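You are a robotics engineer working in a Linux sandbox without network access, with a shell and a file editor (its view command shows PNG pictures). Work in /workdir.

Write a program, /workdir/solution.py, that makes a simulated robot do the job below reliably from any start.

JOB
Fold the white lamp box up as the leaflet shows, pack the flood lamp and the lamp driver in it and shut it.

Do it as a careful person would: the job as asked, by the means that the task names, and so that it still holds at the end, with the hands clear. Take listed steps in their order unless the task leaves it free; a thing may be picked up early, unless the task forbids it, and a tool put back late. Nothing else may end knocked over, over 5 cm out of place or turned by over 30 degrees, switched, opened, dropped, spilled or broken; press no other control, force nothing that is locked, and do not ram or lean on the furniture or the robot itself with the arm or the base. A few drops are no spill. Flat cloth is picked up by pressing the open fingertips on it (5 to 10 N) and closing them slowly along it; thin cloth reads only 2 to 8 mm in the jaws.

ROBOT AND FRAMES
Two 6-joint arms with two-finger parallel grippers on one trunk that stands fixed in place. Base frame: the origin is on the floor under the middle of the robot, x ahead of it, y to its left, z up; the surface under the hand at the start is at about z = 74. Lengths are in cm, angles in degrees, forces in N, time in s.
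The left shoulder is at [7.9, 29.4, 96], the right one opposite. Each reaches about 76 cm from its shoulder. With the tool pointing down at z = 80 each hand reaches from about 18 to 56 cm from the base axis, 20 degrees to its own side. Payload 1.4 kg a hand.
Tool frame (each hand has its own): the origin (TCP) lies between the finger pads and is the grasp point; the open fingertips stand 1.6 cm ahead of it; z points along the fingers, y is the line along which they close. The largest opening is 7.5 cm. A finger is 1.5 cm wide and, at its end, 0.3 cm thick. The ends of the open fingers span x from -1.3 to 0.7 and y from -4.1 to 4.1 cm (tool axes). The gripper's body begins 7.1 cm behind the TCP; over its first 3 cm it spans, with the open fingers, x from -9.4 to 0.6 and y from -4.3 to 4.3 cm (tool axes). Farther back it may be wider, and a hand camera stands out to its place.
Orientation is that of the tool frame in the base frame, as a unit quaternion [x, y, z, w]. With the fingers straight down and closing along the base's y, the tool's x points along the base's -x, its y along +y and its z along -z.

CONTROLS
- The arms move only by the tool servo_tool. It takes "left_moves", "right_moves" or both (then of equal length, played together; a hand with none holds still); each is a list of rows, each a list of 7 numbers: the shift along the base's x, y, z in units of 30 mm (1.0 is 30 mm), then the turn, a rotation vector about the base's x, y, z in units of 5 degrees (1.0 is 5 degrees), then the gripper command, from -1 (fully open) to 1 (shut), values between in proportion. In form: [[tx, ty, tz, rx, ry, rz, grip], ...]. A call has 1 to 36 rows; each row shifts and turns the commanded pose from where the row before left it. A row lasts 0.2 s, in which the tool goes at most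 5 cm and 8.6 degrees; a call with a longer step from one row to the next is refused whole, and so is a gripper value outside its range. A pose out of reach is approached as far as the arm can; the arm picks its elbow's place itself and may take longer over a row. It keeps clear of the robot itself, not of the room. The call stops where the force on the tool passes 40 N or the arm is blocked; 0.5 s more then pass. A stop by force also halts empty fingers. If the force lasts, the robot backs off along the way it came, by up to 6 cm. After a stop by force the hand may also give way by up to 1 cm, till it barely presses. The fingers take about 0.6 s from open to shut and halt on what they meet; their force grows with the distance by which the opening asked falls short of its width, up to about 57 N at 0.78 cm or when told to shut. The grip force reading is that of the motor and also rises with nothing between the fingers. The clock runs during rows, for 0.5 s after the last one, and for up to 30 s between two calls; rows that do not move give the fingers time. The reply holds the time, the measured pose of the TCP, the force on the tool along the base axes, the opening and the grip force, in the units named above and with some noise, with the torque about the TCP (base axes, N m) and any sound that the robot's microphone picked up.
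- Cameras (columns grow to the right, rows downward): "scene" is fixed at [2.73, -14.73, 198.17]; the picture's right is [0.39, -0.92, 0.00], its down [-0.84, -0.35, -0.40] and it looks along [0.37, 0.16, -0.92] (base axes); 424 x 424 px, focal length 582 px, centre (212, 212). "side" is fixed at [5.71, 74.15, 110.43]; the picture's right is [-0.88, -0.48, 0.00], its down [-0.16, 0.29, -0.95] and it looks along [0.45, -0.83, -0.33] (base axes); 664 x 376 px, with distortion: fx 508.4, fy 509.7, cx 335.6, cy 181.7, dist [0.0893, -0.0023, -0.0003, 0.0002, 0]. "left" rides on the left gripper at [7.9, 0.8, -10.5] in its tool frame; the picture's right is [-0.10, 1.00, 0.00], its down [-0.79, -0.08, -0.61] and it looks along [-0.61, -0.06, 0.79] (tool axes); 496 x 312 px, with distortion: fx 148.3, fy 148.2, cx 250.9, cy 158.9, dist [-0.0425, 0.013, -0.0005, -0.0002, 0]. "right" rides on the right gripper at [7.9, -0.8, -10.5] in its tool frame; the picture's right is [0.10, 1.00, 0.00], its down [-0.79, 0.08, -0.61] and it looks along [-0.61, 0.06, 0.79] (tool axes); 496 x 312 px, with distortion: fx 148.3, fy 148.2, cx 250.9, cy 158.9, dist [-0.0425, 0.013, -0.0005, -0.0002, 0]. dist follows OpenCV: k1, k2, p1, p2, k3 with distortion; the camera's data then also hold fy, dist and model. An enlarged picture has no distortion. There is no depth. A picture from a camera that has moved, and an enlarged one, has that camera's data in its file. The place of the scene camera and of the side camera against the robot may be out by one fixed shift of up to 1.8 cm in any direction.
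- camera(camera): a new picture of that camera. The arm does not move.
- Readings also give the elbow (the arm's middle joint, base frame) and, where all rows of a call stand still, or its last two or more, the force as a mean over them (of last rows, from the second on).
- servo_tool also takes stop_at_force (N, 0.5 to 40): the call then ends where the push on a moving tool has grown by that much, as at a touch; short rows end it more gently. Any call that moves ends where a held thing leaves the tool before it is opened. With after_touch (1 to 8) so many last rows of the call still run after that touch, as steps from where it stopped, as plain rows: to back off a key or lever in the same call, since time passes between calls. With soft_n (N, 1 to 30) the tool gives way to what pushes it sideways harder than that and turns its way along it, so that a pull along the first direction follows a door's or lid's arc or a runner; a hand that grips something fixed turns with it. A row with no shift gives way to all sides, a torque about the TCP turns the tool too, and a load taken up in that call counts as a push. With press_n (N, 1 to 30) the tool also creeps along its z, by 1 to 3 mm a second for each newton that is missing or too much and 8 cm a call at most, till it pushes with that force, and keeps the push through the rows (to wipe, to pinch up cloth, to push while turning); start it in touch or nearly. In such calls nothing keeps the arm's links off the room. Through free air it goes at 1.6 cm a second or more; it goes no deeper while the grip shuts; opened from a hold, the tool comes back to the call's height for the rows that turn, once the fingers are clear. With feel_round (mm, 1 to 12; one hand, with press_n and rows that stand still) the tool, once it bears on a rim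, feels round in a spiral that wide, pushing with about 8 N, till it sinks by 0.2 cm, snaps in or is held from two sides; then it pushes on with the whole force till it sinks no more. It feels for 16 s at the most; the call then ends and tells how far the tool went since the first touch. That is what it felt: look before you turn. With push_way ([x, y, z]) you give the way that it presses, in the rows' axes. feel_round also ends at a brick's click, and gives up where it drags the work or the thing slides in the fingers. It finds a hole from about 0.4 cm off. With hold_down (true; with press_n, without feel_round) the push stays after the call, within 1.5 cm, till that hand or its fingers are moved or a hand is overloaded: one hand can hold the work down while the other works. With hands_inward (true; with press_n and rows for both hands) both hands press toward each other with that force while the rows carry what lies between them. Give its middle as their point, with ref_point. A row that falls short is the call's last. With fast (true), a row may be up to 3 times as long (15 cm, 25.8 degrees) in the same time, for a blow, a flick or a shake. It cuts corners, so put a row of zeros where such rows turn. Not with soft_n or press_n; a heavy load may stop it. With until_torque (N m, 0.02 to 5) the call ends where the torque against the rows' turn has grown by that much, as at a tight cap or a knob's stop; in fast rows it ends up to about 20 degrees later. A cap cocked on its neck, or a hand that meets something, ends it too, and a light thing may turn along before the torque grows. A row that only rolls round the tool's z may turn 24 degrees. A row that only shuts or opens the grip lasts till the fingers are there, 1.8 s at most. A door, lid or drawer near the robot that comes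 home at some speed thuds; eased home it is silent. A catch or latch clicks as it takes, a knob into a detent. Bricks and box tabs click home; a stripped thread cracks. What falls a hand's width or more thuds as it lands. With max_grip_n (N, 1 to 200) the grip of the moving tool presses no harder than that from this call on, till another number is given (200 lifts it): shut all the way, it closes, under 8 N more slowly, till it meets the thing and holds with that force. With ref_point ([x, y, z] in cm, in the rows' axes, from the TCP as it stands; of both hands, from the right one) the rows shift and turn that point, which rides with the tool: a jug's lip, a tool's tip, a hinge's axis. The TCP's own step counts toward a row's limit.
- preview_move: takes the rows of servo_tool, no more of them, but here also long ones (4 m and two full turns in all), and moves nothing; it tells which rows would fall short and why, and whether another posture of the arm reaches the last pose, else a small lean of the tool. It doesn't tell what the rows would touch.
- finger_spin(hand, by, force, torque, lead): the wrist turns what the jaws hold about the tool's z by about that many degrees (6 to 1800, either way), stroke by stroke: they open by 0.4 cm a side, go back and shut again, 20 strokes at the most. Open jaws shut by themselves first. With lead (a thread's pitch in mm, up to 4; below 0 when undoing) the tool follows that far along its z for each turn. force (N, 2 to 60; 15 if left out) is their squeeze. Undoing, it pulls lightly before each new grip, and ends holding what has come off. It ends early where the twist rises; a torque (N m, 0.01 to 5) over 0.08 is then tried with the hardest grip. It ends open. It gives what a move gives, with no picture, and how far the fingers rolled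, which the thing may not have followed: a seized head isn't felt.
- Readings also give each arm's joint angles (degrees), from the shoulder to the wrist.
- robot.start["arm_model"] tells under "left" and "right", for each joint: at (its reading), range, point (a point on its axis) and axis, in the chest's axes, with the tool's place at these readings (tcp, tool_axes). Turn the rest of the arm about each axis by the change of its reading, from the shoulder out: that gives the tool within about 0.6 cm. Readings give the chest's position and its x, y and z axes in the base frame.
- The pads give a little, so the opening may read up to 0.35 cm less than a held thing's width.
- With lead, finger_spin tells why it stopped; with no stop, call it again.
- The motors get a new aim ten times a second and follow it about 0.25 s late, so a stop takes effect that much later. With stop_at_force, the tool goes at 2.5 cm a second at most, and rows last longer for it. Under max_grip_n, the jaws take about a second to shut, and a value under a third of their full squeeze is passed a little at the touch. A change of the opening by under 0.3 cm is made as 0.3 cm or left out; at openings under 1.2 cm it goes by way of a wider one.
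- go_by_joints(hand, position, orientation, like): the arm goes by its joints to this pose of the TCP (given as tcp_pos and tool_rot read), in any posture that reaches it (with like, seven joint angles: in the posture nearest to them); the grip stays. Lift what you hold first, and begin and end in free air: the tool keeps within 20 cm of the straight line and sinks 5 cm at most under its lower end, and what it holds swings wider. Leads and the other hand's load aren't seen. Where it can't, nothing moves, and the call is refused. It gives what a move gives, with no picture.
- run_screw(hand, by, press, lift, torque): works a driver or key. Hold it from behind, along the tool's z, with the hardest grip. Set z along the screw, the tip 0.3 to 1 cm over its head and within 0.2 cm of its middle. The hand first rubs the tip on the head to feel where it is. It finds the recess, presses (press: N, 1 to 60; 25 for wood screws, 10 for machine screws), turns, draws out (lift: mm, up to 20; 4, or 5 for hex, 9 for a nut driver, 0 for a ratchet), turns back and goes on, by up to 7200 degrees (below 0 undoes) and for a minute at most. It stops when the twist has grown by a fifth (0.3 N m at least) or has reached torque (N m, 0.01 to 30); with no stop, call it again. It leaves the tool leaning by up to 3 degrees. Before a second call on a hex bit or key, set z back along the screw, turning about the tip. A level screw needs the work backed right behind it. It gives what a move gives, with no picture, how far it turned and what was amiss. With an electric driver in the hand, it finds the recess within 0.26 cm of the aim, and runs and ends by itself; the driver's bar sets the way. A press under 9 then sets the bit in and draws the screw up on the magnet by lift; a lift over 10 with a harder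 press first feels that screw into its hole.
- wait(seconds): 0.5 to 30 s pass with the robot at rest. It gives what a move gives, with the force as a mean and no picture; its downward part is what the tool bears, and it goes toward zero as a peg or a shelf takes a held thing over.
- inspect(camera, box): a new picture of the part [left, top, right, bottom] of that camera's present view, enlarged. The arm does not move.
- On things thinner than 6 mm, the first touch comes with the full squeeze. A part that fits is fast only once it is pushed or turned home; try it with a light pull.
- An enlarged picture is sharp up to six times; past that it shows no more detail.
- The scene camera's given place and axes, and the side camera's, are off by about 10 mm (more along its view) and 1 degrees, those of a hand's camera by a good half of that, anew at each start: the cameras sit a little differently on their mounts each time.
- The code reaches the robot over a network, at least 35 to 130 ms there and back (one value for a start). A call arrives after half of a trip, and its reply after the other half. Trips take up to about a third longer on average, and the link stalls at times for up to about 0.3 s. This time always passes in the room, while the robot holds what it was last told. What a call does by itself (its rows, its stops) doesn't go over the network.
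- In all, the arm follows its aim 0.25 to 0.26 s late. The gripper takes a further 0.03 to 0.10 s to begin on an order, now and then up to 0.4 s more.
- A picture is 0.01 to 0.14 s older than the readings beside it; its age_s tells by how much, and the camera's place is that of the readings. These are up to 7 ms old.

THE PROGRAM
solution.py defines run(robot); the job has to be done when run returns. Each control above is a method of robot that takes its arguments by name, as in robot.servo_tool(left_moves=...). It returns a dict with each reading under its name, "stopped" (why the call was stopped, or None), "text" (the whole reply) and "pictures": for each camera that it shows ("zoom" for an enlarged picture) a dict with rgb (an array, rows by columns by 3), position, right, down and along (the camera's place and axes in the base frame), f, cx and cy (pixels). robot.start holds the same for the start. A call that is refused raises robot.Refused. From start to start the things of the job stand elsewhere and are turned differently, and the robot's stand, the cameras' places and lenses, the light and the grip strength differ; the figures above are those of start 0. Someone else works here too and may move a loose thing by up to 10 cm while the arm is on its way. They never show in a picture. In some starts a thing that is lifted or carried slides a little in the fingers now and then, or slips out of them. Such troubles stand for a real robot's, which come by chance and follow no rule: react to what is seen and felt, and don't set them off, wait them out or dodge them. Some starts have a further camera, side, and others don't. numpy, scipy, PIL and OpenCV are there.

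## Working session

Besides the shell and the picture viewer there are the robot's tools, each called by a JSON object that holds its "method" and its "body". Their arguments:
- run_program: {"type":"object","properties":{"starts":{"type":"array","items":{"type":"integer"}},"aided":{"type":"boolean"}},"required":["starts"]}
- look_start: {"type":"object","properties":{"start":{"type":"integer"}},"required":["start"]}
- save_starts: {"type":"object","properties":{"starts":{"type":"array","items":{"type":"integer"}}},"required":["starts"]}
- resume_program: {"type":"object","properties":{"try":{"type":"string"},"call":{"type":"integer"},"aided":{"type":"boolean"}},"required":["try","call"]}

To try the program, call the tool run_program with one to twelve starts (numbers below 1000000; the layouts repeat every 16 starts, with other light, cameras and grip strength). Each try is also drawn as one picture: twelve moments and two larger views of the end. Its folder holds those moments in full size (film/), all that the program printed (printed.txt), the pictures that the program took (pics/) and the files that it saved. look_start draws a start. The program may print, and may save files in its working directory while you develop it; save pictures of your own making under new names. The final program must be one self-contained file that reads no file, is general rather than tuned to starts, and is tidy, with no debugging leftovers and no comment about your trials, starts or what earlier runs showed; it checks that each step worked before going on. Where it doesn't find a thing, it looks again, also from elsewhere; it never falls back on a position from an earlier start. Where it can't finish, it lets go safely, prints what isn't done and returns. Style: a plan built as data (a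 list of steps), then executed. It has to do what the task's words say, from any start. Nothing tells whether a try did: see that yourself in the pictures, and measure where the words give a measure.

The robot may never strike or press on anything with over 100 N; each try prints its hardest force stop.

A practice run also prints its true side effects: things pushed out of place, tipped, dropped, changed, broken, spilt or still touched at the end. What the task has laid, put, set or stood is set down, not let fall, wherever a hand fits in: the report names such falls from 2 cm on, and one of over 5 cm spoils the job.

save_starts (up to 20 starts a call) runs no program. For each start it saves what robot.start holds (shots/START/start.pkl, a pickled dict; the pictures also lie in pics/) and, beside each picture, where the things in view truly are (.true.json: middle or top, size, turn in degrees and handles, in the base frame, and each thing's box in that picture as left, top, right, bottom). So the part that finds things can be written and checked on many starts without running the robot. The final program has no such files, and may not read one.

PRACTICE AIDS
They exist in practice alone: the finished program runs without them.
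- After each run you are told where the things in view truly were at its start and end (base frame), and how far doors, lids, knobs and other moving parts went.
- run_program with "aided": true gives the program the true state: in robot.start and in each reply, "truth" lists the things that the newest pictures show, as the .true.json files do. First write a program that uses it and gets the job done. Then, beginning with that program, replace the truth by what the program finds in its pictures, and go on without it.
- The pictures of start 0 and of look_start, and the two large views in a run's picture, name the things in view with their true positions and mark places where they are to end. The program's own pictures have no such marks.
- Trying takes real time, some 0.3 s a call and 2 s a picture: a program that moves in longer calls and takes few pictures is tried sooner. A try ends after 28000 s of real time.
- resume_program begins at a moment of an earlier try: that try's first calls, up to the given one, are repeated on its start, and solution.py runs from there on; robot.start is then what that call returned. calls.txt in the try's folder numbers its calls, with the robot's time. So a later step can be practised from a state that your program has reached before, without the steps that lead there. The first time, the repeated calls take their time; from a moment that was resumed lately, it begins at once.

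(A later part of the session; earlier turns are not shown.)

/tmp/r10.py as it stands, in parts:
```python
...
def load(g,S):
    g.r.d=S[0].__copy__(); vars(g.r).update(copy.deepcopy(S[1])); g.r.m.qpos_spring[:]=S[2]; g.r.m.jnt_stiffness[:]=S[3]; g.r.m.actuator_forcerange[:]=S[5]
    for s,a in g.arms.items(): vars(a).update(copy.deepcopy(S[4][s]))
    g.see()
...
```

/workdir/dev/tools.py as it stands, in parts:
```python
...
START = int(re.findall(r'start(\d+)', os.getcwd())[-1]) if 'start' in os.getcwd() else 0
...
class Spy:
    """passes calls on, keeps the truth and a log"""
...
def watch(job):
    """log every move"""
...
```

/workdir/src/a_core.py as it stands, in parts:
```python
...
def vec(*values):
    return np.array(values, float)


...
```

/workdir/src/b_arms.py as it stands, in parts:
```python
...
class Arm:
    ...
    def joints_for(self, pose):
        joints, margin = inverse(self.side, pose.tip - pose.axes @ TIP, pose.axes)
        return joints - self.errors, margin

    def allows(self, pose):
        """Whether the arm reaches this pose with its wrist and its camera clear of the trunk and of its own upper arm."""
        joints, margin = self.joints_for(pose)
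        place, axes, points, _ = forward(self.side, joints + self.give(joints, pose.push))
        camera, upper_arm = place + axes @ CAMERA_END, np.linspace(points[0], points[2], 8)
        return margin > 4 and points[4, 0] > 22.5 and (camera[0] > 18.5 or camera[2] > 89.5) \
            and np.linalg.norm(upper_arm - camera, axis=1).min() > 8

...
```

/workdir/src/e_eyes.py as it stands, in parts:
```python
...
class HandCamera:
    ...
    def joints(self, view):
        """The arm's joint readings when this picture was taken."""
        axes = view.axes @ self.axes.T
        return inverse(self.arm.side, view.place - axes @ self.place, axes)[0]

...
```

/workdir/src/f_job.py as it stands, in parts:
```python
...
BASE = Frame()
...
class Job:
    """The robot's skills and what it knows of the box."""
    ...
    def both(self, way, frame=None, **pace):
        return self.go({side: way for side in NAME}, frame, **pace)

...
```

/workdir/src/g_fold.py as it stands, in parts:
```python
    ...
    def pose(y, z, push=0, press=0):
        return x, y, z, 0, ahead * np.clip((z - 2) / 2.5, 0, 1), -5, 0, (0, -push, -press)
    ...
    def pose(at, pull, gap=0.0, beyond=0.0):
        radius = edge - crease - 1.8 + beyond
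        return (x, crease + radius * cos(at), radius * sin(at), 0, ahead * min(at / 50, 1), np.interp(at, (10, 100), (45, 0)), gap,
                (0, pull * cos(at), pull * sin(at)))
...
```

```bash
cd /workdir && cat dev/rep.py dev/h.py; cat /tmp/r7.py; cat /tmp/r10.py; cat dev/e27.py dev/e28.py dev/e29.py dev/lg.py dev/build.py
```

```text
"""Offline replica (development only)."""
import mujoco, numpy as np, cv2, sys
from PIL import Image
from scipy.spatial import ConvexHull
exec(open('/workdir/dev/base.py').read() + open('/workdir/dev/kin.py').read())
T = 0.2
def f(v, k=0.01): return ' '.join(f'{x * k:.6f}' for x in np.ravel(v))
def arc(c, r, a0, a1, n=5): return [(c[0] + r * np.cos(a), c[1] + r * np.sin(a)) for a in np.radians(np.linspace(a0, a1, n))]
def rect(u0, u1, v0, v1): return [(u0, v0), (u1, v0), (u1, v1), (u0, v1)]
PAN = {'box': (None, None, None, [rect(-7.92, 7.92, -5.1, 5.1)] + [rect(*sorted((k * a, k * b)), c, d) for k in (1, -1) for a, b, c, d in ((7.92, 8.55, -5.1, -1.05), (7.92, 8.55, 1.05, 5.1), (8.26, 8.55, -1.05, 1.05))], 0),
       'front wall': ('box', (0, -5.1), (-1, 0), [rect(-8.33, 8.33, -11.3, -5.1)], 16.7),
       'back wall': ('box', (0, 5.1), (1, 0), [rect(-8.33, 8.33, 5.1, 11.3)], 16.7),
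       'lid': ('back wall', (0, 11.3), (1, 0), [rect(-7.75, 7.75, 11.3, 21.23)], 15.5),
       'tuck flap': ('lid', (0, 21.23), (1, 0), [[(-7.33, 21.23), (7.33, 21.23)] + arc((5.03, 24.55), 2.3, 0, 90) + arc((-5.03, 24.55), 2.3, 90, 180)], 14.7)}
for nm, s in (('left', -1), ('right', 1)):
    M = lambda P, t=1: [(s * u, t * v) for u, v in P]
    ear = [(8.36, 5.3), (12.6, 5.3), (13.05, 5.7), (13.05, 9.6), (10.45, 11.0), (8.36, 11.15)]
    PAN[nm + ' front ear'] = ('front wall', (s * 8.338, 0), (0, -s), [M(ear, -1)], 5.85)
    PAN[nm + ' back ear'] = ('back wall', (s * 8.338, 0), (0, -s), [M(ear)], 5.85)
    PAN[nm + ' outer wall'] = ('box', (s * 8.58, 0), (0, -s), [M(rect(8.58, 14.77, -5.2, 5.2))], 10.4)
    PAN[nm + ' wall top'] = (nm + ' outer wall', (s * 14.77, 0), (0, -s), [M(rect(14.77, 15.26, -4.9, 4.9))], 9.8)
    PAN[nm + ' inner wall'] = (nm + ' wall top', (s * 15.26, 0), (0, -s), [M([(15.26, -4.9), (21.3, -4.65), (21.3, 4.65), (15.26, 4.9)]), M(rect(21.2, 21.5, -.9, .9))], 9.8)
    PAN[nm + ' lid wing'] = ('lid', (s * 7.75, 0), (0, -s), [M([(7.75, 11.5), (9.2, 11.8), (10.5, 12.6), (12.1, 14.1), (12.98, 15.8), (12.98, 19.05), (7.75, 20.9)])], 9.4)
FING = [(1.6, -0.5, 0.27), (-1, -3.1, 0.7), (-2.6, -5.2, 1.3), (-4.3, -9.0, 2.0), (-5.6, -9.8, 2.4)]
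def xml(P):
    meshes = []; 
    def mesh(V):
        meshes.append(f'<mesh name="m{len(meshes)}" vertex="{f(V)}"/>'); return f'm{len(meshes) - 1}'
    def panel(n):
        par, pv, ax, polys, L = PAN[n]
        if par is None: o = f'<body name="box" pos="{f([P["x"], P["y"], 74 + T / 2])}" euler="0 0 {P["yaw"]}"><freejoint name="box"/>'
        else: o = f'<body name="{n}"><joint name="{n}" pos="{f([*pv, 0])}" axis="{ax[0]} {ax[1]} 0" range="{P["lo"]} {P["hi"]}" stiffness="1"  solreffriction="0.004 1" solimpfriction="0.9999 0.9999 0.001" damping="{P["damp"] * L / 10}" armature="{P["arm"]}"/>'
        for j, Q in enumerate(polys): o += f'<geom name="{n}{"." * j}" class="card" mesh="{mesh([(u, v, z) for u, v in Q for z in (-T / 2, T / 2)])}"/>'
        for h, k in (('left', -1), ('right', 1)):
            if n == 'box': o += f'<site name="{h}slot" pos="{f((k * 8.09, 0, .3))}"/>'
            if n == h + ' inner wall': o += f'<site name="{h}tab" pos="{f((k * 21.15, 0, 0))}"/>'
        return o + ''.join(panel(k) for k in PAN if PAN[k][0] == n) + '</body>'
    def arm(h):
        s = SIDE[h]; fr = [0.3, 1.3, 0.9, 0.22, 0.18, 0.2]; am = [.032, .032, .032, .0018, .0018, .0018]; kd = [5, 5, 5, 1.5, 1.5, 1.5]; kp = [80, 80, 80, 10, 10, 10]
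        J = lambda i, ax, ref=0: f'<joint name="{h}{i}" axis="{ax}" ref="{ref}" frictionloss="{fr[i] * P["fric"]}" armature="{am[i]}" damping="{kd[i]}" stiffness="{kp[i]}" solreffriction="0.004 1" solimpfriction="0.99 0.999 0.001"/>'
        B = lambda n, p: f'<body name="{h}{n}" pos="{f(p)}" gravcomp="1">'
        o = B('a', (6, 30 * s, 96)) + J(0, f'0 0 {-s}') + '<geom class="arm" type="cylinder" size=".035 .03" mass=".2"/>'
        o += B('b', (2, 0, 0)) + J(1, '0 1 0') + '<geom class="arm" type="capsule" fromto="0 0 0 0 0 .264" size=".035" mass="1.3"/>'
        o += B('c', (0, 0, 26.4)) + J(2, '0 1 0') + f'<geom class="arm" type="capsule" fromto="0 0 0 {f(ry(-13.76) @ A(0, 0, 25.22))}" size=".033" mass=".9"/>'
        o += B('d', ry(-13.76) @ A(0, 0, 25.22)) + J(3, '0 1 0') + '<geom class="arm" type="capsule" fromto="0 0 0 -.04 0 .07" size=".03" mass=".45"/>'
        o += B('e', (0, 0, 7.4)) + J(4, f'{-s} 0 0', 90) + '<geom class="arm" type="cylinder" pos="0 0 .005" size=".03 .035" mass=".35"/>'
        o += B('f', (0, 0, 0)) + J(5, f'0 0 {-s}') + '<geom class="arm" type="cylinder" pos="0 0 .06" size=".029 .025" mass=".4"/>'
        o += B('tool', (4.36, 0, 16.64)) + f'<geom name="{h} body" class="arm" type="box" pos="{f((-4.4, 0, -8.1))}" size="{f((5, 4.3, 1))}" mass=".2"/>'
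        o += f'<geom name="{h} stalk" class="arm" type="capsule" fromto="{f((-2, 0, -12.4, 8, .8 * s, -12))}" size=".005" mass=".01"/><geom name="{h} cam" class="arm" type="box" pos="{f((8.9, .8 * s, -11.8))}" euler="0 -37.7 0" size=".012 .012 .012" mass=".03"/>'
        for k in (1, -1):
            o += B(f'fin{k}', (0, 0, 0)) + f'<joint name="{h}g{k}" type="slide" axis="0 {k} 0" range="0 .0375" armature=".5" damping="150" solreflimit="0.004 1"/>'
            for i, (a, b) in enumerate(zip(FING, FING[1:])):
                o += f'<geom name="{h} finger{k}.{i}" class="fin" mass=".015" mesh="{mesh([(x, k * y, z) for z, x0, t in (a, b) for x in (x0, .6) for y in (0, t)])}"/>'
            o += f'<geom name="{h} slide{k}" class="fin" type="box" mass=".01" pos="{f((-4.4, k * 1.2, -6.3))}" size="{f((5, 1.2, .7))}"/></body>'
        return o + '</body>' * 7
    W = panel('box'); arms = ''
    for h, bit in (('left', 2), ('right', 4)): arms += arm(h).replace('class="arm"', f'class="arm" contype="{bit}" conaffinity="{7 - bit}"').replace('class="fin"', f'class="fin" contype="{bit}" conaffinity="{7 - bit}"')
    items = ''.join(f'<body name="{n}" pos="{f((*P[n][:2], 74 + z[2] / 2))}" euler="0 0 {P[n][2]}"><freejoint name="{n}"/><geom name="{n}" type="box" size="{f(A(*z) / 2)}" mass="{m}" rgba="{c}" friction=".6"/></body>' for n, z, m, c in (('flood lamp', (5.6, 5, 2.4), .08, '.8 .7 .1 1'), ('lamp driver', (7, 3.2, 1.8), .05, '.3 .4 .8 1')))
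    return f'''<mujoco><option timestep="0.002" integrator="implicitfast" cone="elliptic" impratio="{P["imp"]}"><flag multiccd="enable"/></option>
<default><geom solref="0.004 1" solimp="0.95 0.99 0.001"/><default class="card"><geom type="mesh" solimp="{P["ci"]} {1 - (1 - P["ci"]) / 5} 0.001" density="{P["dens"]}" friction="{P["mu"]}" rgba=".95 .95 .9 1"/></default>
<default class="arm"><geom rgba=".4 .4 .45 1" friction=".5"/></default><default class="fin"><geom type="mesh" rgba=".6 .35 .3 1" friction="{P["muf"]}"/></default></default>
<asset>{"".join(meshes)}</asset><worldbody><geom name="table" type="plane" pos="0 0 .74" size="1 1 .1" friction="{P["mut"]}" rgba=".1 .4 .3 1"/>
<geom name="platform" type="box" pos="0 0 .86" size=".15 .42 .03" contype="0" conaffinity="6" rgba=".3 .3 .3 1" group="3"/>{W}{items}{arms}</worldbody>
<equality>{"".join(f'<connect name="{h}lock" site1="{h}tab" site2="{h}slot" active="false" solref="0.02 1"/>' for h in SIDE)}{"".join(f'<joint joint1="{h}g1" joint2="{h}g-1" solref="0.004 1"/>' for h in SIDE)}</equality>
<actuator>{"".join(f'<position name="{h}{k}" joint="{h}g{k}" kp="14000" forcerange="-57 57"/>' for h in SIDE for k in (1, -1))}</actuator></mujoco>'''
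DEF = dict(x=33, y=0, yaw=-90, my=.35, kb=1.35, ci=.99, rev=25, ey=16, keep=.55, lock=.15, damp=0.002, arm=2e-5, dens=250, mu=0.8, mut=1.0, muf=1.0, imp=10, fric=1.0, lo=-90, hi=178, err=0.0, seed=0, angles={})
DEF['flood lamp'] = (30, 32, 10); DEF['lamp driver'] = (30, -32, 20)
class Refused(Exception): pass
class Robot:
    Refused = Refused
    def __init__(s, **kw):
        s.P = P = {**DEF, **kw}; s.m = m = mujoco.MjModel.from_xml_string(xml(P)); s.d = d = mujoco.MjData(m); s.rng = np.random.default_rng(P['seed'])
        s.qa = {h: [m.joint(f'{h}{i}').qposadr[0] for i in range(6)] for h in SIDE}; s.names = [n for n in PAN if n != 'box']
        s.ca = np.array([m.joint(n).qposadr[0] for n in s.names]); s.ey = np.radians(P['ey']); s.top = np.full(len(s.ca), s.ey); s.extra = np.zeros(len(s.ca)); s.cj = [m.joint(n).id for n in s.names]; s.my = np.array([P['my'] * PAN[n][4] / 100 * (P['kb'] if 'top' in n else 1) for n in s.names]); m.jnt_stiffness[s.cj] = s.my / s.ey
        s.off = {h: s.rng.normal(size=6) * P['err'] * A(.2, .2, .3, .5, .5, .8) for h in SIDE}
        s.cmd = {}; s.aim = {}; s.q = {}; s.g = {h: -1. for h in SIDE}; s.hits = {}; s.frames = []; s.fmax = 0; s.rec = 0; s.locked = set()
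        for h in SIDE:
            s.cmd[h] = (A(32, 20 * SIDE[h], 95), DOWN.copy()); s.aim[h] = ik(h, *s.cmd[h])[0]; s.q[h] = [s.aim[h].copy() for _ in range(3)]
            d.qpos[s.qa[h]] = m.qpos_spring[s.qa[h]] = np.radians(s.aim[h] + s.off[h])
            for k in (1, -1): d.joint(f'{h}g{k}').qpos = d.actuator(f'{h}{k}').ctrl = .0375
        for n, a in P['angles'].items():
            d.joint(n).qpos = np.radians(a); ref = a * .9 - np.sign(a); m.qpos_spring[m.joint(n).qposadr[0]] = np.radians(ref); s.top[s.names.index(n)] = np.radians(max(ref, 0) / P['keep'] + P['ey'])
        s.ref = m.qpos_spring[s.ca].copy(); s.z = d.qpos[s.ca] - .015 * np.sign(d.qpos[s.ca]); m.qpos_spring[s.ca] = d.qpos[s.ca]
        mujoco.mj_forward(m, d); s.start = s.reply()
    def tick(s, n):
        m, d, P = s.m, s.d, s.P
        for _ in range(n):
            for h in SIDE:
                Q = s.q[h]; Q[0] += (s.aim[h] - Q[0]) * .2; Q[1] += (Q[0] - Q[1]) * .2
                m.qpos_spring[s.qa[h]] = np.radians(Q[1] + s.off[h])
                for k in (1, -1): d.actuator(f'{h}{k}').ctrl = (1 - s.g[h]) / 2 * .0375 - .004 * (s.g[h] > .99)
            for _ in range(2):
                mujoco.mj_step(m, d, 4)
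                q = d.qpos[s.ca]; e = s.ey; s.top = np.maximum(s.top, q); cap = P['keep'] * (s.top - e); s.extra = np.maximum(s.extra, s.extra + ((P['keep'] + .07) * (q - e) - cap - s.extra) * .008 / 5); cap = cap + s.extra
                s.ref = np.minimum(np.clip(s.ref, q - .1, q + np.radians(P['rev'])), cap); s.z = np.clip(s.z, q - .015, q + .015); k, kf = s.my / (s.top - cap), s.my / 8 / .015; m.jnt_stiffness[s.cj] = k + kf; m.qpos_spring[s.ca] = (k * s.ref + kf * s.z) / (k + kf)
            for h, k in (('left', -1), ('right', 1)):
                b, w = d.body('box'), d.body(h + ' inner wall'); tab = (w.xpos + w.xmat.reshape(3, 3) @ A(k * .2115, 0, 0) - b.xpos) @ b.xmat.reshape(3, 3) * 100
                if h not in s.locked and abs(tab[0] - k * 8.09) < .2 and tab[2] < .35: s.locked.add(h); s.heard = 'heard: click'
            for i in range(d.ncon):
                a, b = (m.geom(g).name.rstrip('.') for g in d.contact.geom[i])
                if a.split(' ')[0] in SIDE and a not in PAN or b.split(' ')[0] in SIDE and b not in PAN or not a or not b: s.hits[tuple(sorted((a or 'arm', b or 'arm')))] = 1
            if s.rec and int(d.time / s.rec) != int((d.time - .016) / s.rec): s.snap()
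    def servo_tool(s, left_moves=None, right_moves=None, stop_at_force=None, fast=False, max_grip_n=None, **kw):
        for h, r in (('left', left_moves), ('right', right_moves)):
            if r is not None and max_grip_n:
                for k in (1, -1): s.m.actuator(f'{h}{k}').forcerange = (-min(max_grip_n, 57), 57)
        M = {h: np.array(r, float) for h, r in (('left', left_moves), ('right', right_moves)) if r is not None}; stopped = None; text = ''
        for r in M.values():
            if len(r) > 36 or np.linalg.norm(r[:, :3], axis=1).max() * 3 > 5 * (3 if fast else 1) + 1e-6 or np.linalg.norm(r[:, 3:6], axis=1).max() * 5 > 8.6 * (3 if fast else 1): raise Refused(str(r))
        for i in range(len(next(iter(M.values())))):
            a = {}
            for h, r in M.items():
                p, R = s.cmd[h]; s.cmd[h] = (p + r[i, :3] * 3, Rot.from_rotvec(r[i, 3:6] * 5, degrees=True).as_matrix() @ R); s.g[h] = r[i, 6]
                q, mg = ik(h, *s.cmd[h]); w = s.cmd[h][0] - s.cmd[h][1] @ A(4.36, 0, 16.64)
                c = s.cmd[h][0] + s.cmd[h][1] @ A(8.8, 0, -12.7)
                if mg < 4 or w[0] < 22.5 and w[2] < 100 or c[0] < 18.5 and c[2] < 89: text = f'LIMIT {h} {q.round()} wrist {w.round()} cam {c.round()}'
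                a[h] = (s.aim[h].copy(), np.clip(q, LIMITS[:, 0], LIMITS[:, 1]))
            for k in range(1, 7):
                for h in M: s.aim[h] = a[h][0] + (a[h][1] - a[h][0]) * k / 6
                s.tick(2)
        s.tick(36); return s.reply(stopped, text)
    def wait(s, seconds): s.tick(int(seconds / .016)); return s.reply()
    def camera(s, camera): s.tick(6); return s.reply()
    def inspect(s, camera, box): return s.camera(camera)
    def angles(s): return dict(zip(s.names, np.degrees(s.d.qpos[s.ca])))
    def reply(s, stopped=None, text=''):
        text += getattr(s, 'heard', ''); s.heard = ''; d = s.d; r = dict(stopped=stopped, text=text, clock=round(d.time, 1), pictures={})
        for h in SIDE:
            q = np.degrees(d.qpos[s.qa[h]]) - s.off[h]; p, R, _ = fk(h, q); F = np.zeros(3); w = np.zeros(6)
            for i in range(d.ncon):
                for sg, g in zip((-1, 1), d.contact.geom[i]):
                    if s.m.body(s.m.geom_bodyid[g]).name.startswith(h) and s.m.geom(g).name.rstrip('.') not in PAN:
                        mujoco.mj_contactForce(s.m, d, i, w); F += sg * d.contact.frame[i].reshape(3, 3).T @ w[:3]
            r.update({h + '_tcp_pos': p, h + '_tool_rot': Rot.from_matrix(R).as_quat(), h + '_wrist_force': F.round(1), h + '_finger_gap': round(d.joint(h + 'g1').qpos[0] * 200, 2), h + '_finger_force': 0, h + '_joint angles': np.insert(q, 2, 0)})
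        r['truth'] = [dict(name='white lamp box ' + n, now=a) for n, a in s.angles().items()]
        for n, k in (('box', 'white lamp box'), ('flood lamp',) * 2, ('lamp driver',) * 2):
            R = d.body(n).xmat.reshape(3, 3); r['truth'].append(dict(name=k, centre=[round(x, 1) for x in d.body(n).xpos * 100], yaw=round(np.degrees(np.arctan2(R[1, 0], R[0, 0])), 1), tilt=round(np.degrees(np.arccos(min(1, R[2, 2]))))))
        return r
    VIEW = dict(az=150, el=25, at=(0, 0, 5), half=20)
    def snap(s, label='', **kw):
        V = {**s.VIEW, **kw}; m, d = s.m, s.d; w, h = 400, 300
        R = rz(V['az']) @ ry(-V['el']); c = d.body('box').xpos * 100 + A(*V['at']); k = w / 2 / V['half']
        Z = np.full((h, w), -1e9); I = np.zeros((h, w, 3)); G = np.full((h, w), -1); I[:] = (.1, .35, .27)
            t = m.geom_type[g]; z = m.geom_size[g]
            if t == 0 or m.geom_group[g] == 3 or m.body(m.geom_bodyid[g]).name[-2:] in ('ta', 'tb', 'tc'): continue
            if t == 7: i = m.geom_dataid[g]; X = m.mesh_vert[m.mesh_vertadr[i]:m.mesh_vertadr[i] + m.mesh_vertnum[i]]
            elif t == 6: X = np.array([(a, b, e) for a in (-1, 1) for b in (-1, 1) for e in (-1, 1)]) * z
            else: X = np.array([(z[0] * np.cos(a), z[0] * np.sin(a), e * z[1]) for a in np.arange(8) * np.pi / 4 for e in (-1, 1)])
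            X = ((X @ d.geom_xmat[g].reshape(3, 3).T + d.geom_xpos[g]) * 100 - c) @ R; H = ConvexHull(X)
            for tri, eq in zip(H.simplices, H.equations):
                if eq[0] < .02: continue
                uv = np.c_[w / 2 + X[tri, 1] * k, h / 2 - X[tri, 2] * k]; mk = np.zeros((h, w), np.uint8); cv2.fillConvexPoly(mk, (uv * 16).astype(np.int32), 1, 8, 4); yy, xx = np.nonzero(mk)
                zz = np.minimum(-(eq[3] + eq[1] * (xx - w / 2) / k + eq[2] * (h / 2 - yy) / k) / eq[0], X[tri, 0].max()); ok = zz > Z[yy, xx]; yy, xx = yy[ok], xx[ok]
                Z[yy, xx] = zz[ok]; G[yy, xx] = g; I[yy, xx] = m.geom_rgba[g, :3] * (.55 + .45 * abs(eq[:3] @ A(.6, -.4, .7)))
        I[1:, 1:][(G[1:, 1:] != G[:-1, 1:]) | (G[1:, 1:] != G[1:, :-1])] *= .5
        im = (I * 255).clip(0, 255).astype(np.uint8); cv2.putText(im, f'{label} {d.time:.1f}', (4, 14), 0, .45, (255, 255, 0)); s.frames.append(im)
    def sheet(s, cols=4, n=16):
        F = s.frames if len(s.frames) <= n else [s.frames[int(i)] for i in np.linspace(0, len(s.frames) - 1, n)]; F = F + [F[0] * 0] * (-len(F) % cols)
        Image.fromarray(np.vstack([np.hstack(F[i:i + cols]) for i in range(0, len(F), cols)])).save('/workdir/pics/m.png')
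"""harness for the replica: exec the src parts, with truth-based seeing"""
import sys, time, os, glob, copy; sys.path.insert(0, '/workdir/dev')
import rep
from rep import Robot
for p in sorted(glob.glob('/workdir/src/*.py')): exec(compile(open(p).read(), p, 'exec'))
np.set_printoptions(precision=1, suppress=True, linewidth=220)
def short(n): return ''.join(w[0] for w in n.split()) if ' ' in n else n
TRUE = {'front wall': 'front', 'back wall': 'back', 'lid': 'lid', 'tuck flap': 'tuck'}
for _n in NAME.values(): TRUE.update({f'{_n} {a}': f'{_n} {b}' for a, b in (('front ear',) * 2, ('back ear',) * 2, ('lid wing', 'wing'), ('outer wall', 'outer'), ('wall top', 'top'), ('inner wall', 'inner'))})
UNTRUE = {v: k for k, v in TRUE.items()}
class Rig(Job):
    def __init__(s, v=1, yaw=0, angles={}, noise=0, snap=0, **kw):
        s.robot = s.r = Robot(yaw=yaw - 90, angles={UNTRUE[k]: a for k, a in angles.items()}, **kw); s.arms = Arms(s.r); s.v, s.noise, s.snap = v, noise, snap; s.items = {}; s.rng = np.random.default_rng(kw.get('seed', 0) + 50); s.see(); s.limits = []
    def true(s):
        b = rep.truth(s.r.reply())['box']; return Frame(*b['centre'][:2], wrap(b['yaw'] + 90)), {TRUE[k]: a for k, a in s.r.angles().items()}, b['tilt']
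    def see(s, *a, **k):
        s.box, s.angles, _ = s.true(); s.box = s.box.moved(*s.rng.normal(size=3) * s.noise * vec(1, 1, 3))
    def work_place(s): return Frame(40.5, 0, 0)
    def state(s):
        b, a, t = s.true(); return f'{b.x:.1f} {b.y:.1f} {b.yaw:.0f} t{t} ' + ' '.join(f'{short(k)}={v:.0f}' for k, v in a.items() if abs(v) > 1.5) + ' ' + ''.join(h[0].upper() for h in s.r.locked)
    def go(s, ways, frame=None, **k):
        s.r.hits = {}; ok = Job.go(s, ways, frame, **k); t = s.arms.reading['text']
        if t: s.limits.append(t)
        if s.snap: s.r.snap(str(len(s.r.frames)))
        if s.v: print(f"{len(s.r.frames) - 1}|{s.r.d.time:.0f}s", *[f"{NAME[side][0]}{s.box.from_base(s.arms[side].pose().tip)}F{s.arms[side].force.round().astype(int)}" for side in ways], s.state(), t,
              sorted({'-'.join(short(x) if x in rep.PAN else x.split('.')[0].replace('left ', 'L').replace('right ', 'R').replace('finger', 'f') for x in k) for k in s.r.hits}) if s.v > 1 else '')
        return ok
VAR = [dict(), dict(mu=1., kb=1.35), dict(my=.5, kb=1.), dict(mu=.4, my=.25), dict(fric=1.4, err=1, seed=1, noise=.25), dict(fric=.7, err=1, seed=2, noise=.25, mu=1.), dict(err=1, seed=3, imp=5, noise=.25, mut=.7), dict(err=1, seed=4, noise=.25, mu=.8)]
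def many(trial, cases):
    from multiprocessing import Pool
    with Pool(2) as p: return p.map(trial, cases, 1)
FAR = {'flood lamp': (30, 42, 0), 'lamp driver': (30, -42, 0)}
class slow:
    def __init__(s, job): s.job = job
    def __enter__(s):
        go = s.job.go
        def each(ways, frame=None, **k):
            for n in range(max(map(len, ways.values()))): ok = go({side: [w[min(n, len(w) - 1)]] for side, w in ways.items()}, frame, **k)
            return ok
        s.job.go = each
    def __exit__(s, *a): del s.job.go
exec(open('/workdir/dev/h.py').read())
A={'front':90,'back':90,'lid':1,'left front ear':-13,'right front ear':-13,'left back ear':-16,'right back ear':-16}
L,R=1,-1
def trial(P,v=0):
    g=Rig(v,yaw=0,x=40.5,y=0,snap=0,angles=A,**{**P,**FAR,'rev':35}); g.r.VIEW=dict(az=200,el=25,at=(0,0,6),half=22); g.v=0; g.go({1:[(32,22,12)],-1:[(32,22,12)]},BASE); out=[]
    g.r.top[:2]=np.radians(172); g.r.ref[:2]=np.radians(86)
    def S(*k): out.append(' '.join(f'{short(n)}={g.true()[1][n]:.0f}' for n in k)+' |')
    hold_floor(g,R,HOLD_BY_FRONT); fold_ear(g,L,'back'); fold_ear(g,L,'front'); leave_floor(g,R,HOLD_BY_FRONT); g.go({R: [(-3, 21, 16, 0, -25, 25)]})
    hold_floor(g,L,HOLD_BY_FRONT); fold_ear(g,R,'back'); fold_ear(g,R,'front'); leave_floor(g,L,HOLD_BY_FRONT); S('front','back','left front ear','left back ear','right front ear','right back ear')
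    g.v=v; hold_floor(g,L,HOLD_CLEAR); right_front(g,R); right_back(g,R); S('front','back'); flick_side(g,R)
    lift_side(g,R); crease_top(g,R); S('back'); roll_side(g,R); lock_side(g,R); S('right outer','right top','right inner')
    leave_floor(g, L, HOLD_CLEAR); g.go({L: [(-3, 21, 16, 0, -25, 25), (-2.5, 24, 7)]})
    flick_side(g, L); lift_side(g, L); crease_top(g, L); roll_side(g, L);  lock_side(g, L); leave_wall(g, R); leave_wall(g, L)
    return g if v else (*out,g.state(),round(g.r.d.time),g.limits and [t for t in g.limits if 'LIM' in t][:1])
if len(sys.argv)>1:
    for r in many(trial,VAR): print(*r)
else: g=trial({},2)
exec(open('/tmp/r8.py').read().split('def trial')[0])
import mujoco
def save(g): return mujoco.MjData.__copy__(g.r.d), {k:copy.deepcopy(v) for k,v in vars(g.r).items() if k not in('m','d','start','frames')}, g.r.m.qpos_spring.copy(), g.r.m.jnt_stiffness.copy(), {s:copy.deepcopy(vars(a)) for s,a in g.arms.items()}, g.r.m.actuator_forcerange.copy()
def load(g,S):
    g.r.d=S[0].__copy__(); vars(g.r).update(copy.deepcopy(S[1])); g.r.m.qpos_spring[:]=S[2]; g.r.m.jnt_stiffness[:]=S[3]; g.r.m.actuator_forcerange[:]=S[5]
    for s,a in g.arms.items(): vars(a).update(copy.deepcopy(S[4][s]))
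    g.see()
V=eval(sys.argv[1])
def trial(P):
    g=Rig(0,yaw=0,x=40.5,y=0,snap=0,angles=A,**{**P,**FAR}); g.go({1:[(32,22,12)],-1:[(32,22,12)]},BASE); out=[]
    g.r.top[:2]=np.radians(176); g.r.ref[:2]=np.radians(88)
    hold_floor(g,L,HOLD_CLEAR); flick_side(g,R); lift_side(g,R); raise_side(g,R); S=save(g)
    for y,z,gap,lean,push,press in V:
        load(g,S); g.go(jaws(g,R,((y,z+.3,gap,lean,push/4,3),(y,z,gap,lean,push,press))),step=.5); g.r.wait(4); a=tab(g).split(' ')[0]
        g.go(jaws(g,R,((y,z,gap,lean,1,2),(6.2,7.4,5.6,60))),step=1); roll_side(g,R); b=tab(g).split(' ')[0]; lock_side(g,R); out.append(f'{a} {b} {tab(g).split(" ")[0]}{"*" if g.r.locked else " "}|')
    return out
if __name__=='__main__':
    for r in many(trial,VAR): print(*r)
Job.see = true_see
def run(robot):
    robot, g = restore(robot, '035_start0/cp_37'); g.see(); L, R = 1, -1
    lift_back(g); fold_front_and_back(g); checkpoint(g, 'walls'); turn_box(g); checkpoint(g, 'turned')
    hold_floor(g, R, HOLD_BY_FRONT); fold_ear(g, L, 'back'); fold_ear(g, L, 'front'); leave_floor(g, R, HOLD_BY_FRONT); g.go({R: [(-3, 21, 16, 0, -25, 25)]})
    hold_floor(g, L, HOLD_BY_FRONT); fold_ear(g, R, 'back'); fold_ear(g, R, 'front'); leave_floor(g, L, HOLD_BY_FRONT); checkpoint(g, 'ears')
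    hold_floor(g, L, HOLD_CLEAR); right_front(g, R); right_back(g, R); checkpoint(g, 'righted'); flick_side(g, R)
    raise_side(g, R); crease_top(g, R); roll_side(g, R); tab(robot); lock_side(g, R); tab(robot)
    leave_floor(g, L, HOLD_CLEAR); g.go({L: [(-3, 21, 16, 0, -25, 25), (-2.5, 24, 7)]}); checkpoint(g, 'right')
    flick_side(g, L); raise_side(g, L); crease_top(g, L); roll_side(g, L); tab(robot, 'left'); lock_side(g, L); tab(robot, 'left'); leave_wall(g, R); leave_wall(g, L)
    robot.wait(seconds=5); tab(robot); tab(robot, 'left'); checkpoint(g, 'sides')
Job.see = true_see
def run(robot):
    robot, g = restore(robot, '038_start0/cp_98'); g.see(); L, R = 1, -1
    flick_side(g, R)
    with slow(g): raise_side(g, R)
def run(robot):
    arms = Arms(robot); arms.move({1: [BASE.pose(1, 40, 14, 12)], -1: [BASE.pose(-1, 35, 40, 20)]}); a = arms[1]; rng = np.random.default_rng(0); out = []; t0 = time.time()
    while len(out) < 1400 and time.time() - t0 < 500:
        p = (*rng.uniform((20, -15, -1), (42, 40, 16)), *rng.uniform((-130, -50, -25), (85, 10, 70))); P = BASE.pose(1, *p)
        place = P.tip - P.axes @ TIP; q, m = inverse(1, place, P.axes); w = P.tip + P.axes @ (-FLANGE - TIP); c = P.tip + P.axes @ (CAMERA_END - TIP)
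        if m < 2 or not (17 < w[0] < 30 or 10 < c[0] < 24) or w[0] < 17 or c[0] < 8: continue
        r = robot.preview_move(left_moves=[[*map(float, (place - a.command[0]) / 3), *map(float, turn_of(P.axes @ a.command[1].T) / 5), 1.0]])
        out.append((p, r['text']))
    pickle.dump(out, open('map.pkl', 'wb')); print(len(out), out[:3])
"""python dev/lg.py RUN [first [last]] : the log, with only the changed parts of the state"""
import sys, re, glob
run = sys.argv[1]; path = (glob.glob(f"/workdir/runs/{run}/log.txt") or glob.glob(f"/workdir/runs/{run}*/log.txt"))[0]; lo = int(sys.argv[2]) if len(sys.argv) > 2 else 0; hi = int(sys.argv[3]) if len(sys.argv) > 3 else 9999; last = {}; lastbox = ''
for l in open(path):
    m = re.match(r'(\d+):', l); n = int(m[1]) if m else lo
    if ' SEE box' in l or not lo <= n <= hi: continue
    m = re.search(r'box (\S+ \S+ \S+ t\S+) (.*)', l)
    if m:
        now = dict(re.findall(r'(\w+)=(-?\d+)', m[2])); ch = {k: now.get(k, '0') for k in {**last, **now} if abs(int(now.get(k, 0)) - int(last.get(k, 0))) > 1}
        last.update(ch); l = l[:m.start()] + (f'box {m[1]} ' if m[1] != lastbox else '') + ' '.join(f'{k}={v}' for k, v in ch.items()); lastbox = m[1]
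    l = re.sub(r'\[\s+', '[', re.sub(r'\s+', ' ', l)); l = re.sub(r'e\[-?0\.[0-4]? ?-?0\.[0-4]? ?-?0\.[0-4]? ?\]', '', l); l = re.sub(r'F\[-?[012] -?[012] -?[012]\]', '', l)
    print(l[:260])
"""python dev/build.py [experiment] : solution.py = src parts (+ dev tools + experiment)"""
import sys, glob
parts = sorted(glob.glob('/workdir/src/*.py'))
if len(sys.argv) > 1: parts = [p for p in parts if 'z_run' not in p] + ['/workdir/dev/tools.py', f'/workdir/dev/{sys.argv[1]}.py']
open('/workdir/solution.py', 'w').write('\n\n\n'.join(open(p).read().strip('\n') for p in parts) + '\n')
compile(open('/workdir/solution.py').read(), 'solution.py', 'exec')
```

View /workdir/start0/pics/000_scene.png

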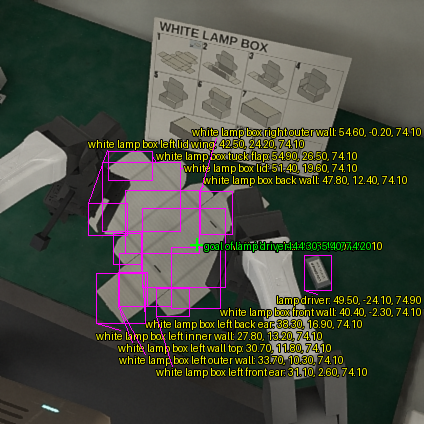

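```bash
cd /workdir && ls runs | tail -12; ls runs/*/joints.pkl; cat > /tmp/j1.py <<'E'
import pickle,glob,numpy as np
np.set_printoptions(precision=2,suppress=True,linewidth=200)
for p in sorted(glob.glob('/workdir/runs/*/joints.pkl')):
    f=open(p,'rb'); R=[]
    while True:
        try: R.append(pickle.load(f))
        except EOFError: break
    print(p,len(R))
E
python /tmp/j1.py; python dev/lg.py 038_start0 66 100
```

```text
030_start0
031_start0
032_start0
033_start0
034_start0
035_start0
035_start14
035_start5
036_start0
037_start10
038_start0
039_start0
runs/039_start0/joints.pkl
/workdir/runs/039_start0/joints.pkl 15
67:137s l[21.8 -0. 11.6] box 35.9 -2.6 88 t0 front=73 back=93 tuck=4 lfe=-12 lbe=-17 rfe=-12 rbe=-17
67:137s CP walls 
68:141s l[-5. 3.2 7.9] r[-21.7 3.6 16. ] 
69:144s l[-5.5 2.8 4.1]F[-2 1 3] box 36.0 -3.0 87 t0 front=90 back=90
70:150s l[5.4 0.8 8.8] box 40.6 0.1 2 t0 
71:153s l[18.7 2.1 12.9] 
71:153s CP turned 
72:156s r[-2.5 -3.3 1. ] l[-2.9 21.9 13. ] front=87
73:158s r[-2.6 -3.7 -0.1]F[-1 1 16] 
74:160s l[6.9 11.1 1.6]e[-0.7 0.2 -1.1] 
75:168s l[5.7 5.6 4.3]e[1.4 0.1 1.3] back=74 lbe=28
76:170s l[2.2 15. 5.6] lbe=21
77:173s l[-7.3 11.1 2.9] 
78:179s l[-4.9 5.8 3.3]e[-1.1 -0.1 0.1] front=70 lfe=158
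79:182s l[-2.4 15.1 5.7] front=73 lfe=88
80:183s r[-3.7 -4. 13. ] 
81:185s r[-3.1 -21.3 15.8] 
82:189s l[-2.4 3.4 0.9] r[-2.6 -22.1 13.1] 
83:191s l[-2.7 3.8 -0.1]e[-0.5 0.4 -0.3]F[-1 -1 19] 
84:194s r[7.7 -11. 1.8]e[-0.6 -0. -0.9]F[3 0 -1] rbe=-14
85:201s r[5.7 -5.5 4.4]e[1.3 0.1 1.4] back=55 rbe=147
86:204s r[3.3 -15. 5.9] back=68 rbe=83
87:206s r[-8. -11.1 2.9] front=75 rfe=-10
88:212s r[-5.2 -5.6 3.5]e[-1.3 0.3 0.3] front=66 rfe=154
89:215s r[-3.1 -15. 5.8] front=73 rfe=86
90:216s l[-3.6 4.1 13.1] 
90:216s CP ears 
91:220s l[-0.3 4.1 0.9]e[-0.3 0.5 -0.1] r[-2.7 -22.1 13.2] 
92:222s l[-0.2 4.3 -0.1]F[0 0 17] 
93:226s r[-7.9 -6.5 2.8] 
94:228s r[-5.8 -6.7 3.5] front=92
95:231s r[-6.5 -19.8 12.2] 
96:234s r[7.6 -6.8 1.4]e[-0.5 0.1 -1. ]F[3 -1 0] 
97:238s r[5.3 -6.9 3.1]e[0.5 0.1 -0.5]F[5 0 -2] back=92 lid=-9
98:240s r[3.1 -21.6 10.2]e[0.1 0.5 0.2] back=86 lid=-2
98:240s CP righted 
99:243s r[-2.2 -22.5 1.3] 
100:246s r[-2.2 -21. -0.3]e[0.3 0.6 -0.3]F[-2 -10 4] 
```

```bash
cd /workdir && cat > dev/e30.py <<'E'
def run(robot):
    robot = Spy(robot); job = Job(robot); watch(job); rng = np.random.default_rng(START); a = job.arms[1]
    job.both([(32, 18, 16)], BASE)
    for k in range(22):
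        while True:
            p = np.r_[rng.uniform((28, 12, 6), (50, 24, 13)), rng.uniform((-60, -35, 0), (60, 8, 60))]
            if a.allows(BASE.pose(1, *p)) and a.joints_for(BASE.pose(1, *p))[1] > 12: break
        job.both([tuple(p)], BASE, step=rng.choice([1.5, 3.5]))
        if k % 3 == 0: job.both([tuple(p)], BASE)
        for j in range(2):
            q = p + rng.normal(size=6) * vec(1, 1, .8, 2, 2, 2) * (1.0, 0.4)[j]; job.both([tuple(q)], BASE, step=1); p = q
E
python dev/build.py e30
```

```text
(no output)
```

{"method": "run_program", "body": {"starts": [0,3,21], "aided": true}}

```text
start 0: the program ran to its end; ended at 102 s after 75 calls; force stops 0; side effects: none; picture: runs/040_start0/film.png
truly, at the start (base frame, cm): white lamp box middle [44.1, 5.0, 74.1], turned -27.0 degrees; flood lamp middle [42.2, 34.8, 75.2], turned 115.0 degrees; white lamp box inside top [44.3, 5.4, 74.2], turned -27.0 degrees; lamp driver middle [49.5, -24.1, 74.9], turned 42.0 degrees; white lamp box left back ear middle [38.3, 16.9, 74.1], turned to 0.0 degrees (shut 90.0, open 0.0); white lamp box left lid wing middle [42.5, 24.2, 74.1], turned to 0.0 degrees (shut 90.0, open 0.0); white lamp box left inner wall middle [27.8, 13.2, 74.1], turned to -0.0 degrees (shut 90.0, open 0.0); white lamp box left wall top middle [30.7, 11.8, 74.1], turned to -0.0 degrees (shut 90.0, open 0.0); white lamp box left outer wall middle [33.7, 10.3, 74.1], turned to -0.0 degrees (shut 90.0, open 0.0); white lamp box front wall middle [40.4, -2.3, 74.1], turned to 0.0 degrees (shut 90.0, open 0.0); white lamp box left front ear middle [31.1, 2.6, 74.1], turned to -0.0 degrees (shut 90.0, open 0.0); white lamp box back wall middle [47.8, 12.4, 74.1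], turned to -0.0 degrees (shut 90.0, open 0.0); white lamp box lid middle [51.4, 19.6, 74.1], turned to -0.0 degrees (shut 90.0, open 0.0); white lamp box right front ear middle [50.0, -6.9, 74.1], turned to -0.0 degrees (shut 90.0, open 0.0); white lamp box tuck flap middle [54.9, 26.5, 74.1], turned to -0.0 degrees (shut 90.0, open 0.0); white lamp box right outer wall middle [54.6, -0.2, 74.1], turned to -0.0 degrees (shut 90.0, open 0.0)
truly, at the end (base frame, cm): white lamp box middle [44.1, 5.0, 74.1], turned -27.0 degrees; flood lamp middle [42.2, 34.8, 75.2], turned 115.0 degrees; white lamp box inside top [44.3, 5.4, 74.2], turned -27.0 degrees; lamp driver middle [49.5, -24.1, 74.9], turned 42.0 degrees; white lamp box lid middle [51.4, 19.6, 74.1], turned to -0.0 degrees (shut 90.0, open 0.0); white lamp box back wall middle [47.8, 12.4, 74.1], turned to -0.0 degrees (shut 90.0, open 0.0); white lamp box right front ear middle [50.0, -6.9, 74.1], turned to -0.0 degrees (shut 90.0, open 0.0); white lamp box right lid wing middle [60.5, 15.1, 74.1], turned to 0.0 degrees (shut 90.0, open 0.0); white lamp box right back ear middle [57.2, 7.4, 74.1], turned to 0.0 degrees (shut 90.0, open 0.0); white lamp box tuck flap middle [54.9, 26.5, 74.1], turned to -0.0 degrees (shut 90.0, open 0.0); white lamp box left lid wing middle [42.5, 24.2, 74.1], turned to 0.0 degrees (shut 90.0, open 0.0); white lamp box left back ear middle [38.3, 16.9, 74.1], turned to 0.0 degrees (shut 90.0, open 0.0); white lamp box right wall top middle [57.5, -1.7, 74.1], turned to -0.0 degrees (shut 90.0, open 0.0); white lamp box right inner wall middle [60.5, -3.2, 74.1], turned to -0.0 degrees (shut 90.0, open 0.0); white lamp box right outer wall middle [54.6, -0.2, 74.1], turned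 to -0.0 degrees (shut 90.0, open 0.0); white lamp box front wall middle [40.4, -2.3, 74.1], turned to 0.0 degrees (shut 90.0, open 0.0)
truly, parts that move: white lamp box left back ear turns from 90 (shut) to 0 (open) degrees: 0 at the start, 0 to 0 on the way, 0 at the end; white lamp box left lid wing turns from 90 (shut) to 0 (open) degrees: 0 at the start, 0 to 0 on the way, 0 at the end; white lamp box left inner wall turns from 90 (shut) to 0 (open) degrees: -0 at the start, -0 to -0 on the way, -0 at the end; white lamp box left wall top turns from 90 (shut) to 0 (open) degrees: -0 at the start, -0 to -0 on the way, -0 at the end; white lamp box left outer wall turns from 90 (shut) to 0 (open) degrees: -0 at the start, -0 to -0 on the way, -0 at the end; white lamp box front wall turns from 90 (shut) to 0 (open) degrees: 0 at the start, 0 to 0 on the way, 0 at the end; white lamp box left front ear turns from 90 (shut) to 0 (open) degrees: -0 at the start, -0 to -0 on the way, -0 at the end; white lamp box back wall turns from 90 (shut) to 0 (open) degrees: -0 at the start, -0 to -0 on the way, -0 at the end

start 3: the program ran to its end; ended at 100 s after 75 calls; force stops 0; side effects: none; picture: runs/040_start3/film.png
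truly, at the start (base frame, cm): white lamp box middle [31.5, 3.3, 74.1], turned -66.0 degrees; flood lamp middle [40.8, 31.5, 75.2], turned 168.0 degrees; white lamp box inside top [31.8, 3.5, 74.2], turned -66.0 degrees; lamp driver middle [44.3, -39.6, 74.9], turned -80.0 degrees; white lamp box left outer wall middle [26.7, 14.0, 74.1], turned to -0.0 degrees (shut 90.0, open 0.0); white lamp box right inner wall middle [39.0, -13.3, 74.1], turned to -0.0 degrees (shut 90.0, open 0.0); white lamp box left back ear middle [34.4, 16.3, 74.1], turned to 0.0 degrees (shut 90.0, open 0.0); white lamp box right wall top middle [37.6, -10.4, 74.1], turned to -0.0 degrees (shut 90.0, open 0.0); white lamp box left wall top middle [25.3, 17.0, 74.1], turned to -0.0 degrees (shut 90.0, open 0.0); white lamp box back wall middle [39.0, 6.7, 74.1], turned to -0.0 degrees (shut 90.0, open 0.0); white lamp box right outer wall middle [36.3, -7.3, 74.1], turned to -0.0 degrees (shut 90.0, open 0.0); white lamp box right front ear middle [28.5, -9.6, 74.1], turned to -0.0 degrees (shut 90.0, open 0.0); white lamp box left front ear middle [19.8, 9.7, 74.1], turned to -0.0 degrees (shut 90.0, open 0.0); white lamp box left inner wall middle [24.0, 20.0, 74.1], turned to -0.0 degrees (shut 90.0, open 0.0); white lamp box front wall middle [24.0, 0.0, 74.1], turned to 0.0 degrees (shut 90.0, open 0.0); white lamp box left lid wing middle [42.2, 19.2, 74.1], turned to 0.0 degrees (shut 90.0, open 0.0)
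truly, at the end (base frame, cm): white lamp box middle [31.5, 3.3, 74.1], turned -66.0 degrees; flood lamp middle [40.8, 31.5, 75.2], turned 168.0 degrees; white lamp box inside top [31.8, 3.5, 74.2], turned -66.0 degrees; lamp driver middle [44.3, -39.6, 74.9], turned -80.0 degrees; white lamp box left back ear middle [34.4, 16.3, 74.1], turned to 0.0 degrees (shut 90.0, open 0.0); white lamp box right inner wall middle [39.0, -13.3, 74.1], turned to -0.0 degrees (shut 90.0, open 0.0); white lamp box right wall top middle [37.6, -10.4, 74.1], turned to -0.0 degrees (shut 90.0, open 0.0); white lamp box left lid wing middle [42.2, 19.2, 74.1], turned to 0.0 degrees (shut 90.0, open 0.0); white lamp box right outer wall middle [36.3, -7.3, 74.1], turned to -0.0 degrees (shut 90.0, open 0.0); white lamp box right front ear middle [28.5, -9.6, 74.1], turned to -0.0 degrees (shut 90.0, open 0.0); white lamp box left outer wall middle [26.7, 14.0, 74.1], turned to -0.0 degrees (shut 90.0, open 0.0); white lamp box left wall top middle [25.3, 17.0, 74.1], turned to -0.0 degrees (shut 90.0, open 0.0); white lamp box back wall middle [39.0, 6.7, 74.1], turned to -0.0 degrees (shut 90.0, open 0.0); white lamp box left inner wall middle [24.0, 20.0, 74.1], turned to -0.0 degrees (shut 90.0, open 0.0); white lamp box lid middle [46.3, 10.0, 74.1], turned to -0.0 degrees (shut 90.0, open 0.0); white lamp box right back ear middle [43.1, -3.0, 74.1], turned to 0.0 degrees (shut 90.0, open 0.0)
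truly, parts that move: white lamp box left outer wall turns from 90 (shut) to 0 (open) degrees: -0 at the start, -0 to -0 on the way, -0 at the end; white lamp box right inner wall turns from 90 (shut) to 0 (open) degrees: -0 at the start, -0 to -0 on the way, -0 at the end; white lamp box left back ear turns from 90 (shut) to 0 (open) degrees: 0 at the start, 0 to 0 on the way, 0 at the end; white lamp box right wall top turns from 90 (shut) to 0 (open) degrees: -0 at the start, -0 to -0 on the way, -0 at the end; white lamp box left wall top turns from 90 (shut) to 0 (open) degrees: -0 at the start, -0 to -0 on the way, -0 at the end; white lamp box back wall turns from 90 (shut) to 0 (open) degrees: -0 at the start, -0 to -0 on the way, -0 at the end; white lamp box right outer wall turns from 90 (shut) to 0 (open) degrees: -0 at the start, -0 to -0 on the way, -0 at the end; white lamp box right front ear turns from 90 (shut) to 0 (open) degrees: -0 at the start, -0 to -0 on the way, -0 at the end

start 21: the program ran to its end; ended at 105 s after 75 calls; force stops 0; side effects: none; picture: runs/040_start21/film.png
truly, at the start (base frame, cm): white lamp box middle [37.8, -17.8, 74.1], turned -47.0 degrees; flood lamp middle [41.4, 29.4, 75.2], turned 81.0 degrees; white lamp box inside top [38.1, -17.5, 74.2], turned -47.0 degrees; lamp driver middle [54.8, -50.3, 74.9], turned -106.0 degrees; white lamp box right front ear middle [39.1, -31.0, 74.1], turned to -0.0 degrees (shut 90.0, open 0.0); white lamp box front wall middle [31.8, -23.4, 74.1], turned to 0.0 degrees (shut 90.0, open 0.0); white lamp box right outer wall middle [45.8, -26.4, 74.1], turned to -0.0 degrees (shut 90.0, open 0.0); white lamp box right wall top middle [48.0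, -28.8, 74.1], turned to -0.0 degrees (shut 90.0, open 0.0); white lamp box right inner wall middle [50.3, -31.2, 74.1], turned to -0.0 degrees (shut 90.0, open 0.0); red lead middle [32.9, 56.9, 74.3]; red plug middle [42.2, 54.6, 74.6], turned -90.0 degrees; white lamp box left front ear middle [24.7, -15.5, 74.1], turned to -0.0 degrees (shut 90.0, open 0.0); white lamp box right back ear middle [50.9, -20.1, 74.1], turned to 0.0 degrees (shut 90.0, open 0.0); red plug middle [42.2, 59.3, 74.6], turned -90.0 degrees; white lamp box back wall middle [43.8, -12.2, 74.1], turned to -0.0 degrees (shut 90.0, open 0.0); white lamp box left outer wall middle [29.9, -9.2, 74.1], turned to -0.0 degrees (shut 90.0, open 0.0)
truly, at the end (base frame, cm): white lamp box middle [37.8, -17.8, 74.1], turned -47.0 degrees; flood lamp middle [41.4, 29.4, 75.2], turned 81.0 degrees; white lamp box inside top [38.1, -17.5, 74.2], turned -47.0 degrees; lamp driver middle [54.8, -50.3, 74.9], turned -106.0 degrees; white lamp box front wall middle [31.8, -23.4, 74.1], turned to 0.0 degrees (shut 90.0, open 0.0); white lamp box left front ear middle [24.7, -15.5, 74.1], turned to -0.0 degrees (shut 90.0, open 0.0); white lamp box left outer wall middle [29.9, -9.2, 74.1], turned to -0.0 degrees (shut 90.0, open 0.0); white lamp box right front ear middle [39.1, -31.0, 74.1], turned to -0.0 degrees (shut 90.0, open 0.0); white lamp box left wall top middle [27.6, -6.8, 74.1], turned to -0.0 degrees (shut 90.0, open 0.0); white lamp box back wall middle [43.8, -12.2, 74.1], turned to -0.0 degrees (shut 90.0, open 0.0); white lamp box right outer wall middle [45.8, -26.4, 74.1], turned to -0.0 degrees (shut 90.0, open 0.0); white lamp box left inner wall middle [25.4, -4.4, 74.1], turned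 to -0.0 degrees (shut 90.0, open 0.0); white lamp box left back ear middle [36.5, -4.6, 74.1], turned to 0.0 degrees (shut 90.0, open 0.0); white lamp box right wall top middle [48.0, -28.8, 74.1], turned to -0.0 degrees (shut 90.0, open 0.0); white lamp box right back ear middle [50.9, -20.1, 74.1], turned to 0.0 degrees (shut 90.0, open 0.0); white lamp box right inner wall middle [50.3, -31.2, 74.1], turned to -0.0 degrees (shut 90.0, open 0.0)
truly, parts that move: white lamp box right front ear turns from 90 (shut) to 0 (open) degrees: -0 at the start, -0 to -0 on the way, -0 at the end; white lamp box front wall turns from 90 (shut) to 0 (open) degrees: 0 at the start, 0 to 0 on the way, 0 at the end; white lamp box right outer wall turns from 90 (shut) to 0 (open) degrees: -0 at the start, -0 to -0 on the way, -0 at the end; white lamp box right wall top turns from 90 (shut) to 0 (open) degrees: -0 at the start, -0 to -0 on the way, -0 at the end; white lamp box right inner wall turns from 90 (shut) to 0 (open) degrees: -0 at the start, -0 to -0 on the way, -0 at the end; white lamp box left front ear turns from 90 (shut) to 0 (open) degrees: -0 at the start, -0 to -0 on the way, -0 at the end; white lamp box right back ear turns from 90 (shut) to 0 (open) degrees: 0 at the start, 0 to 0 on the way, 0 at the end; white lamp box back wall turns from 90 (shut) to 0 (open) degrees: -0 at the start, -0 to -0 on the way, -0 at the end
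```

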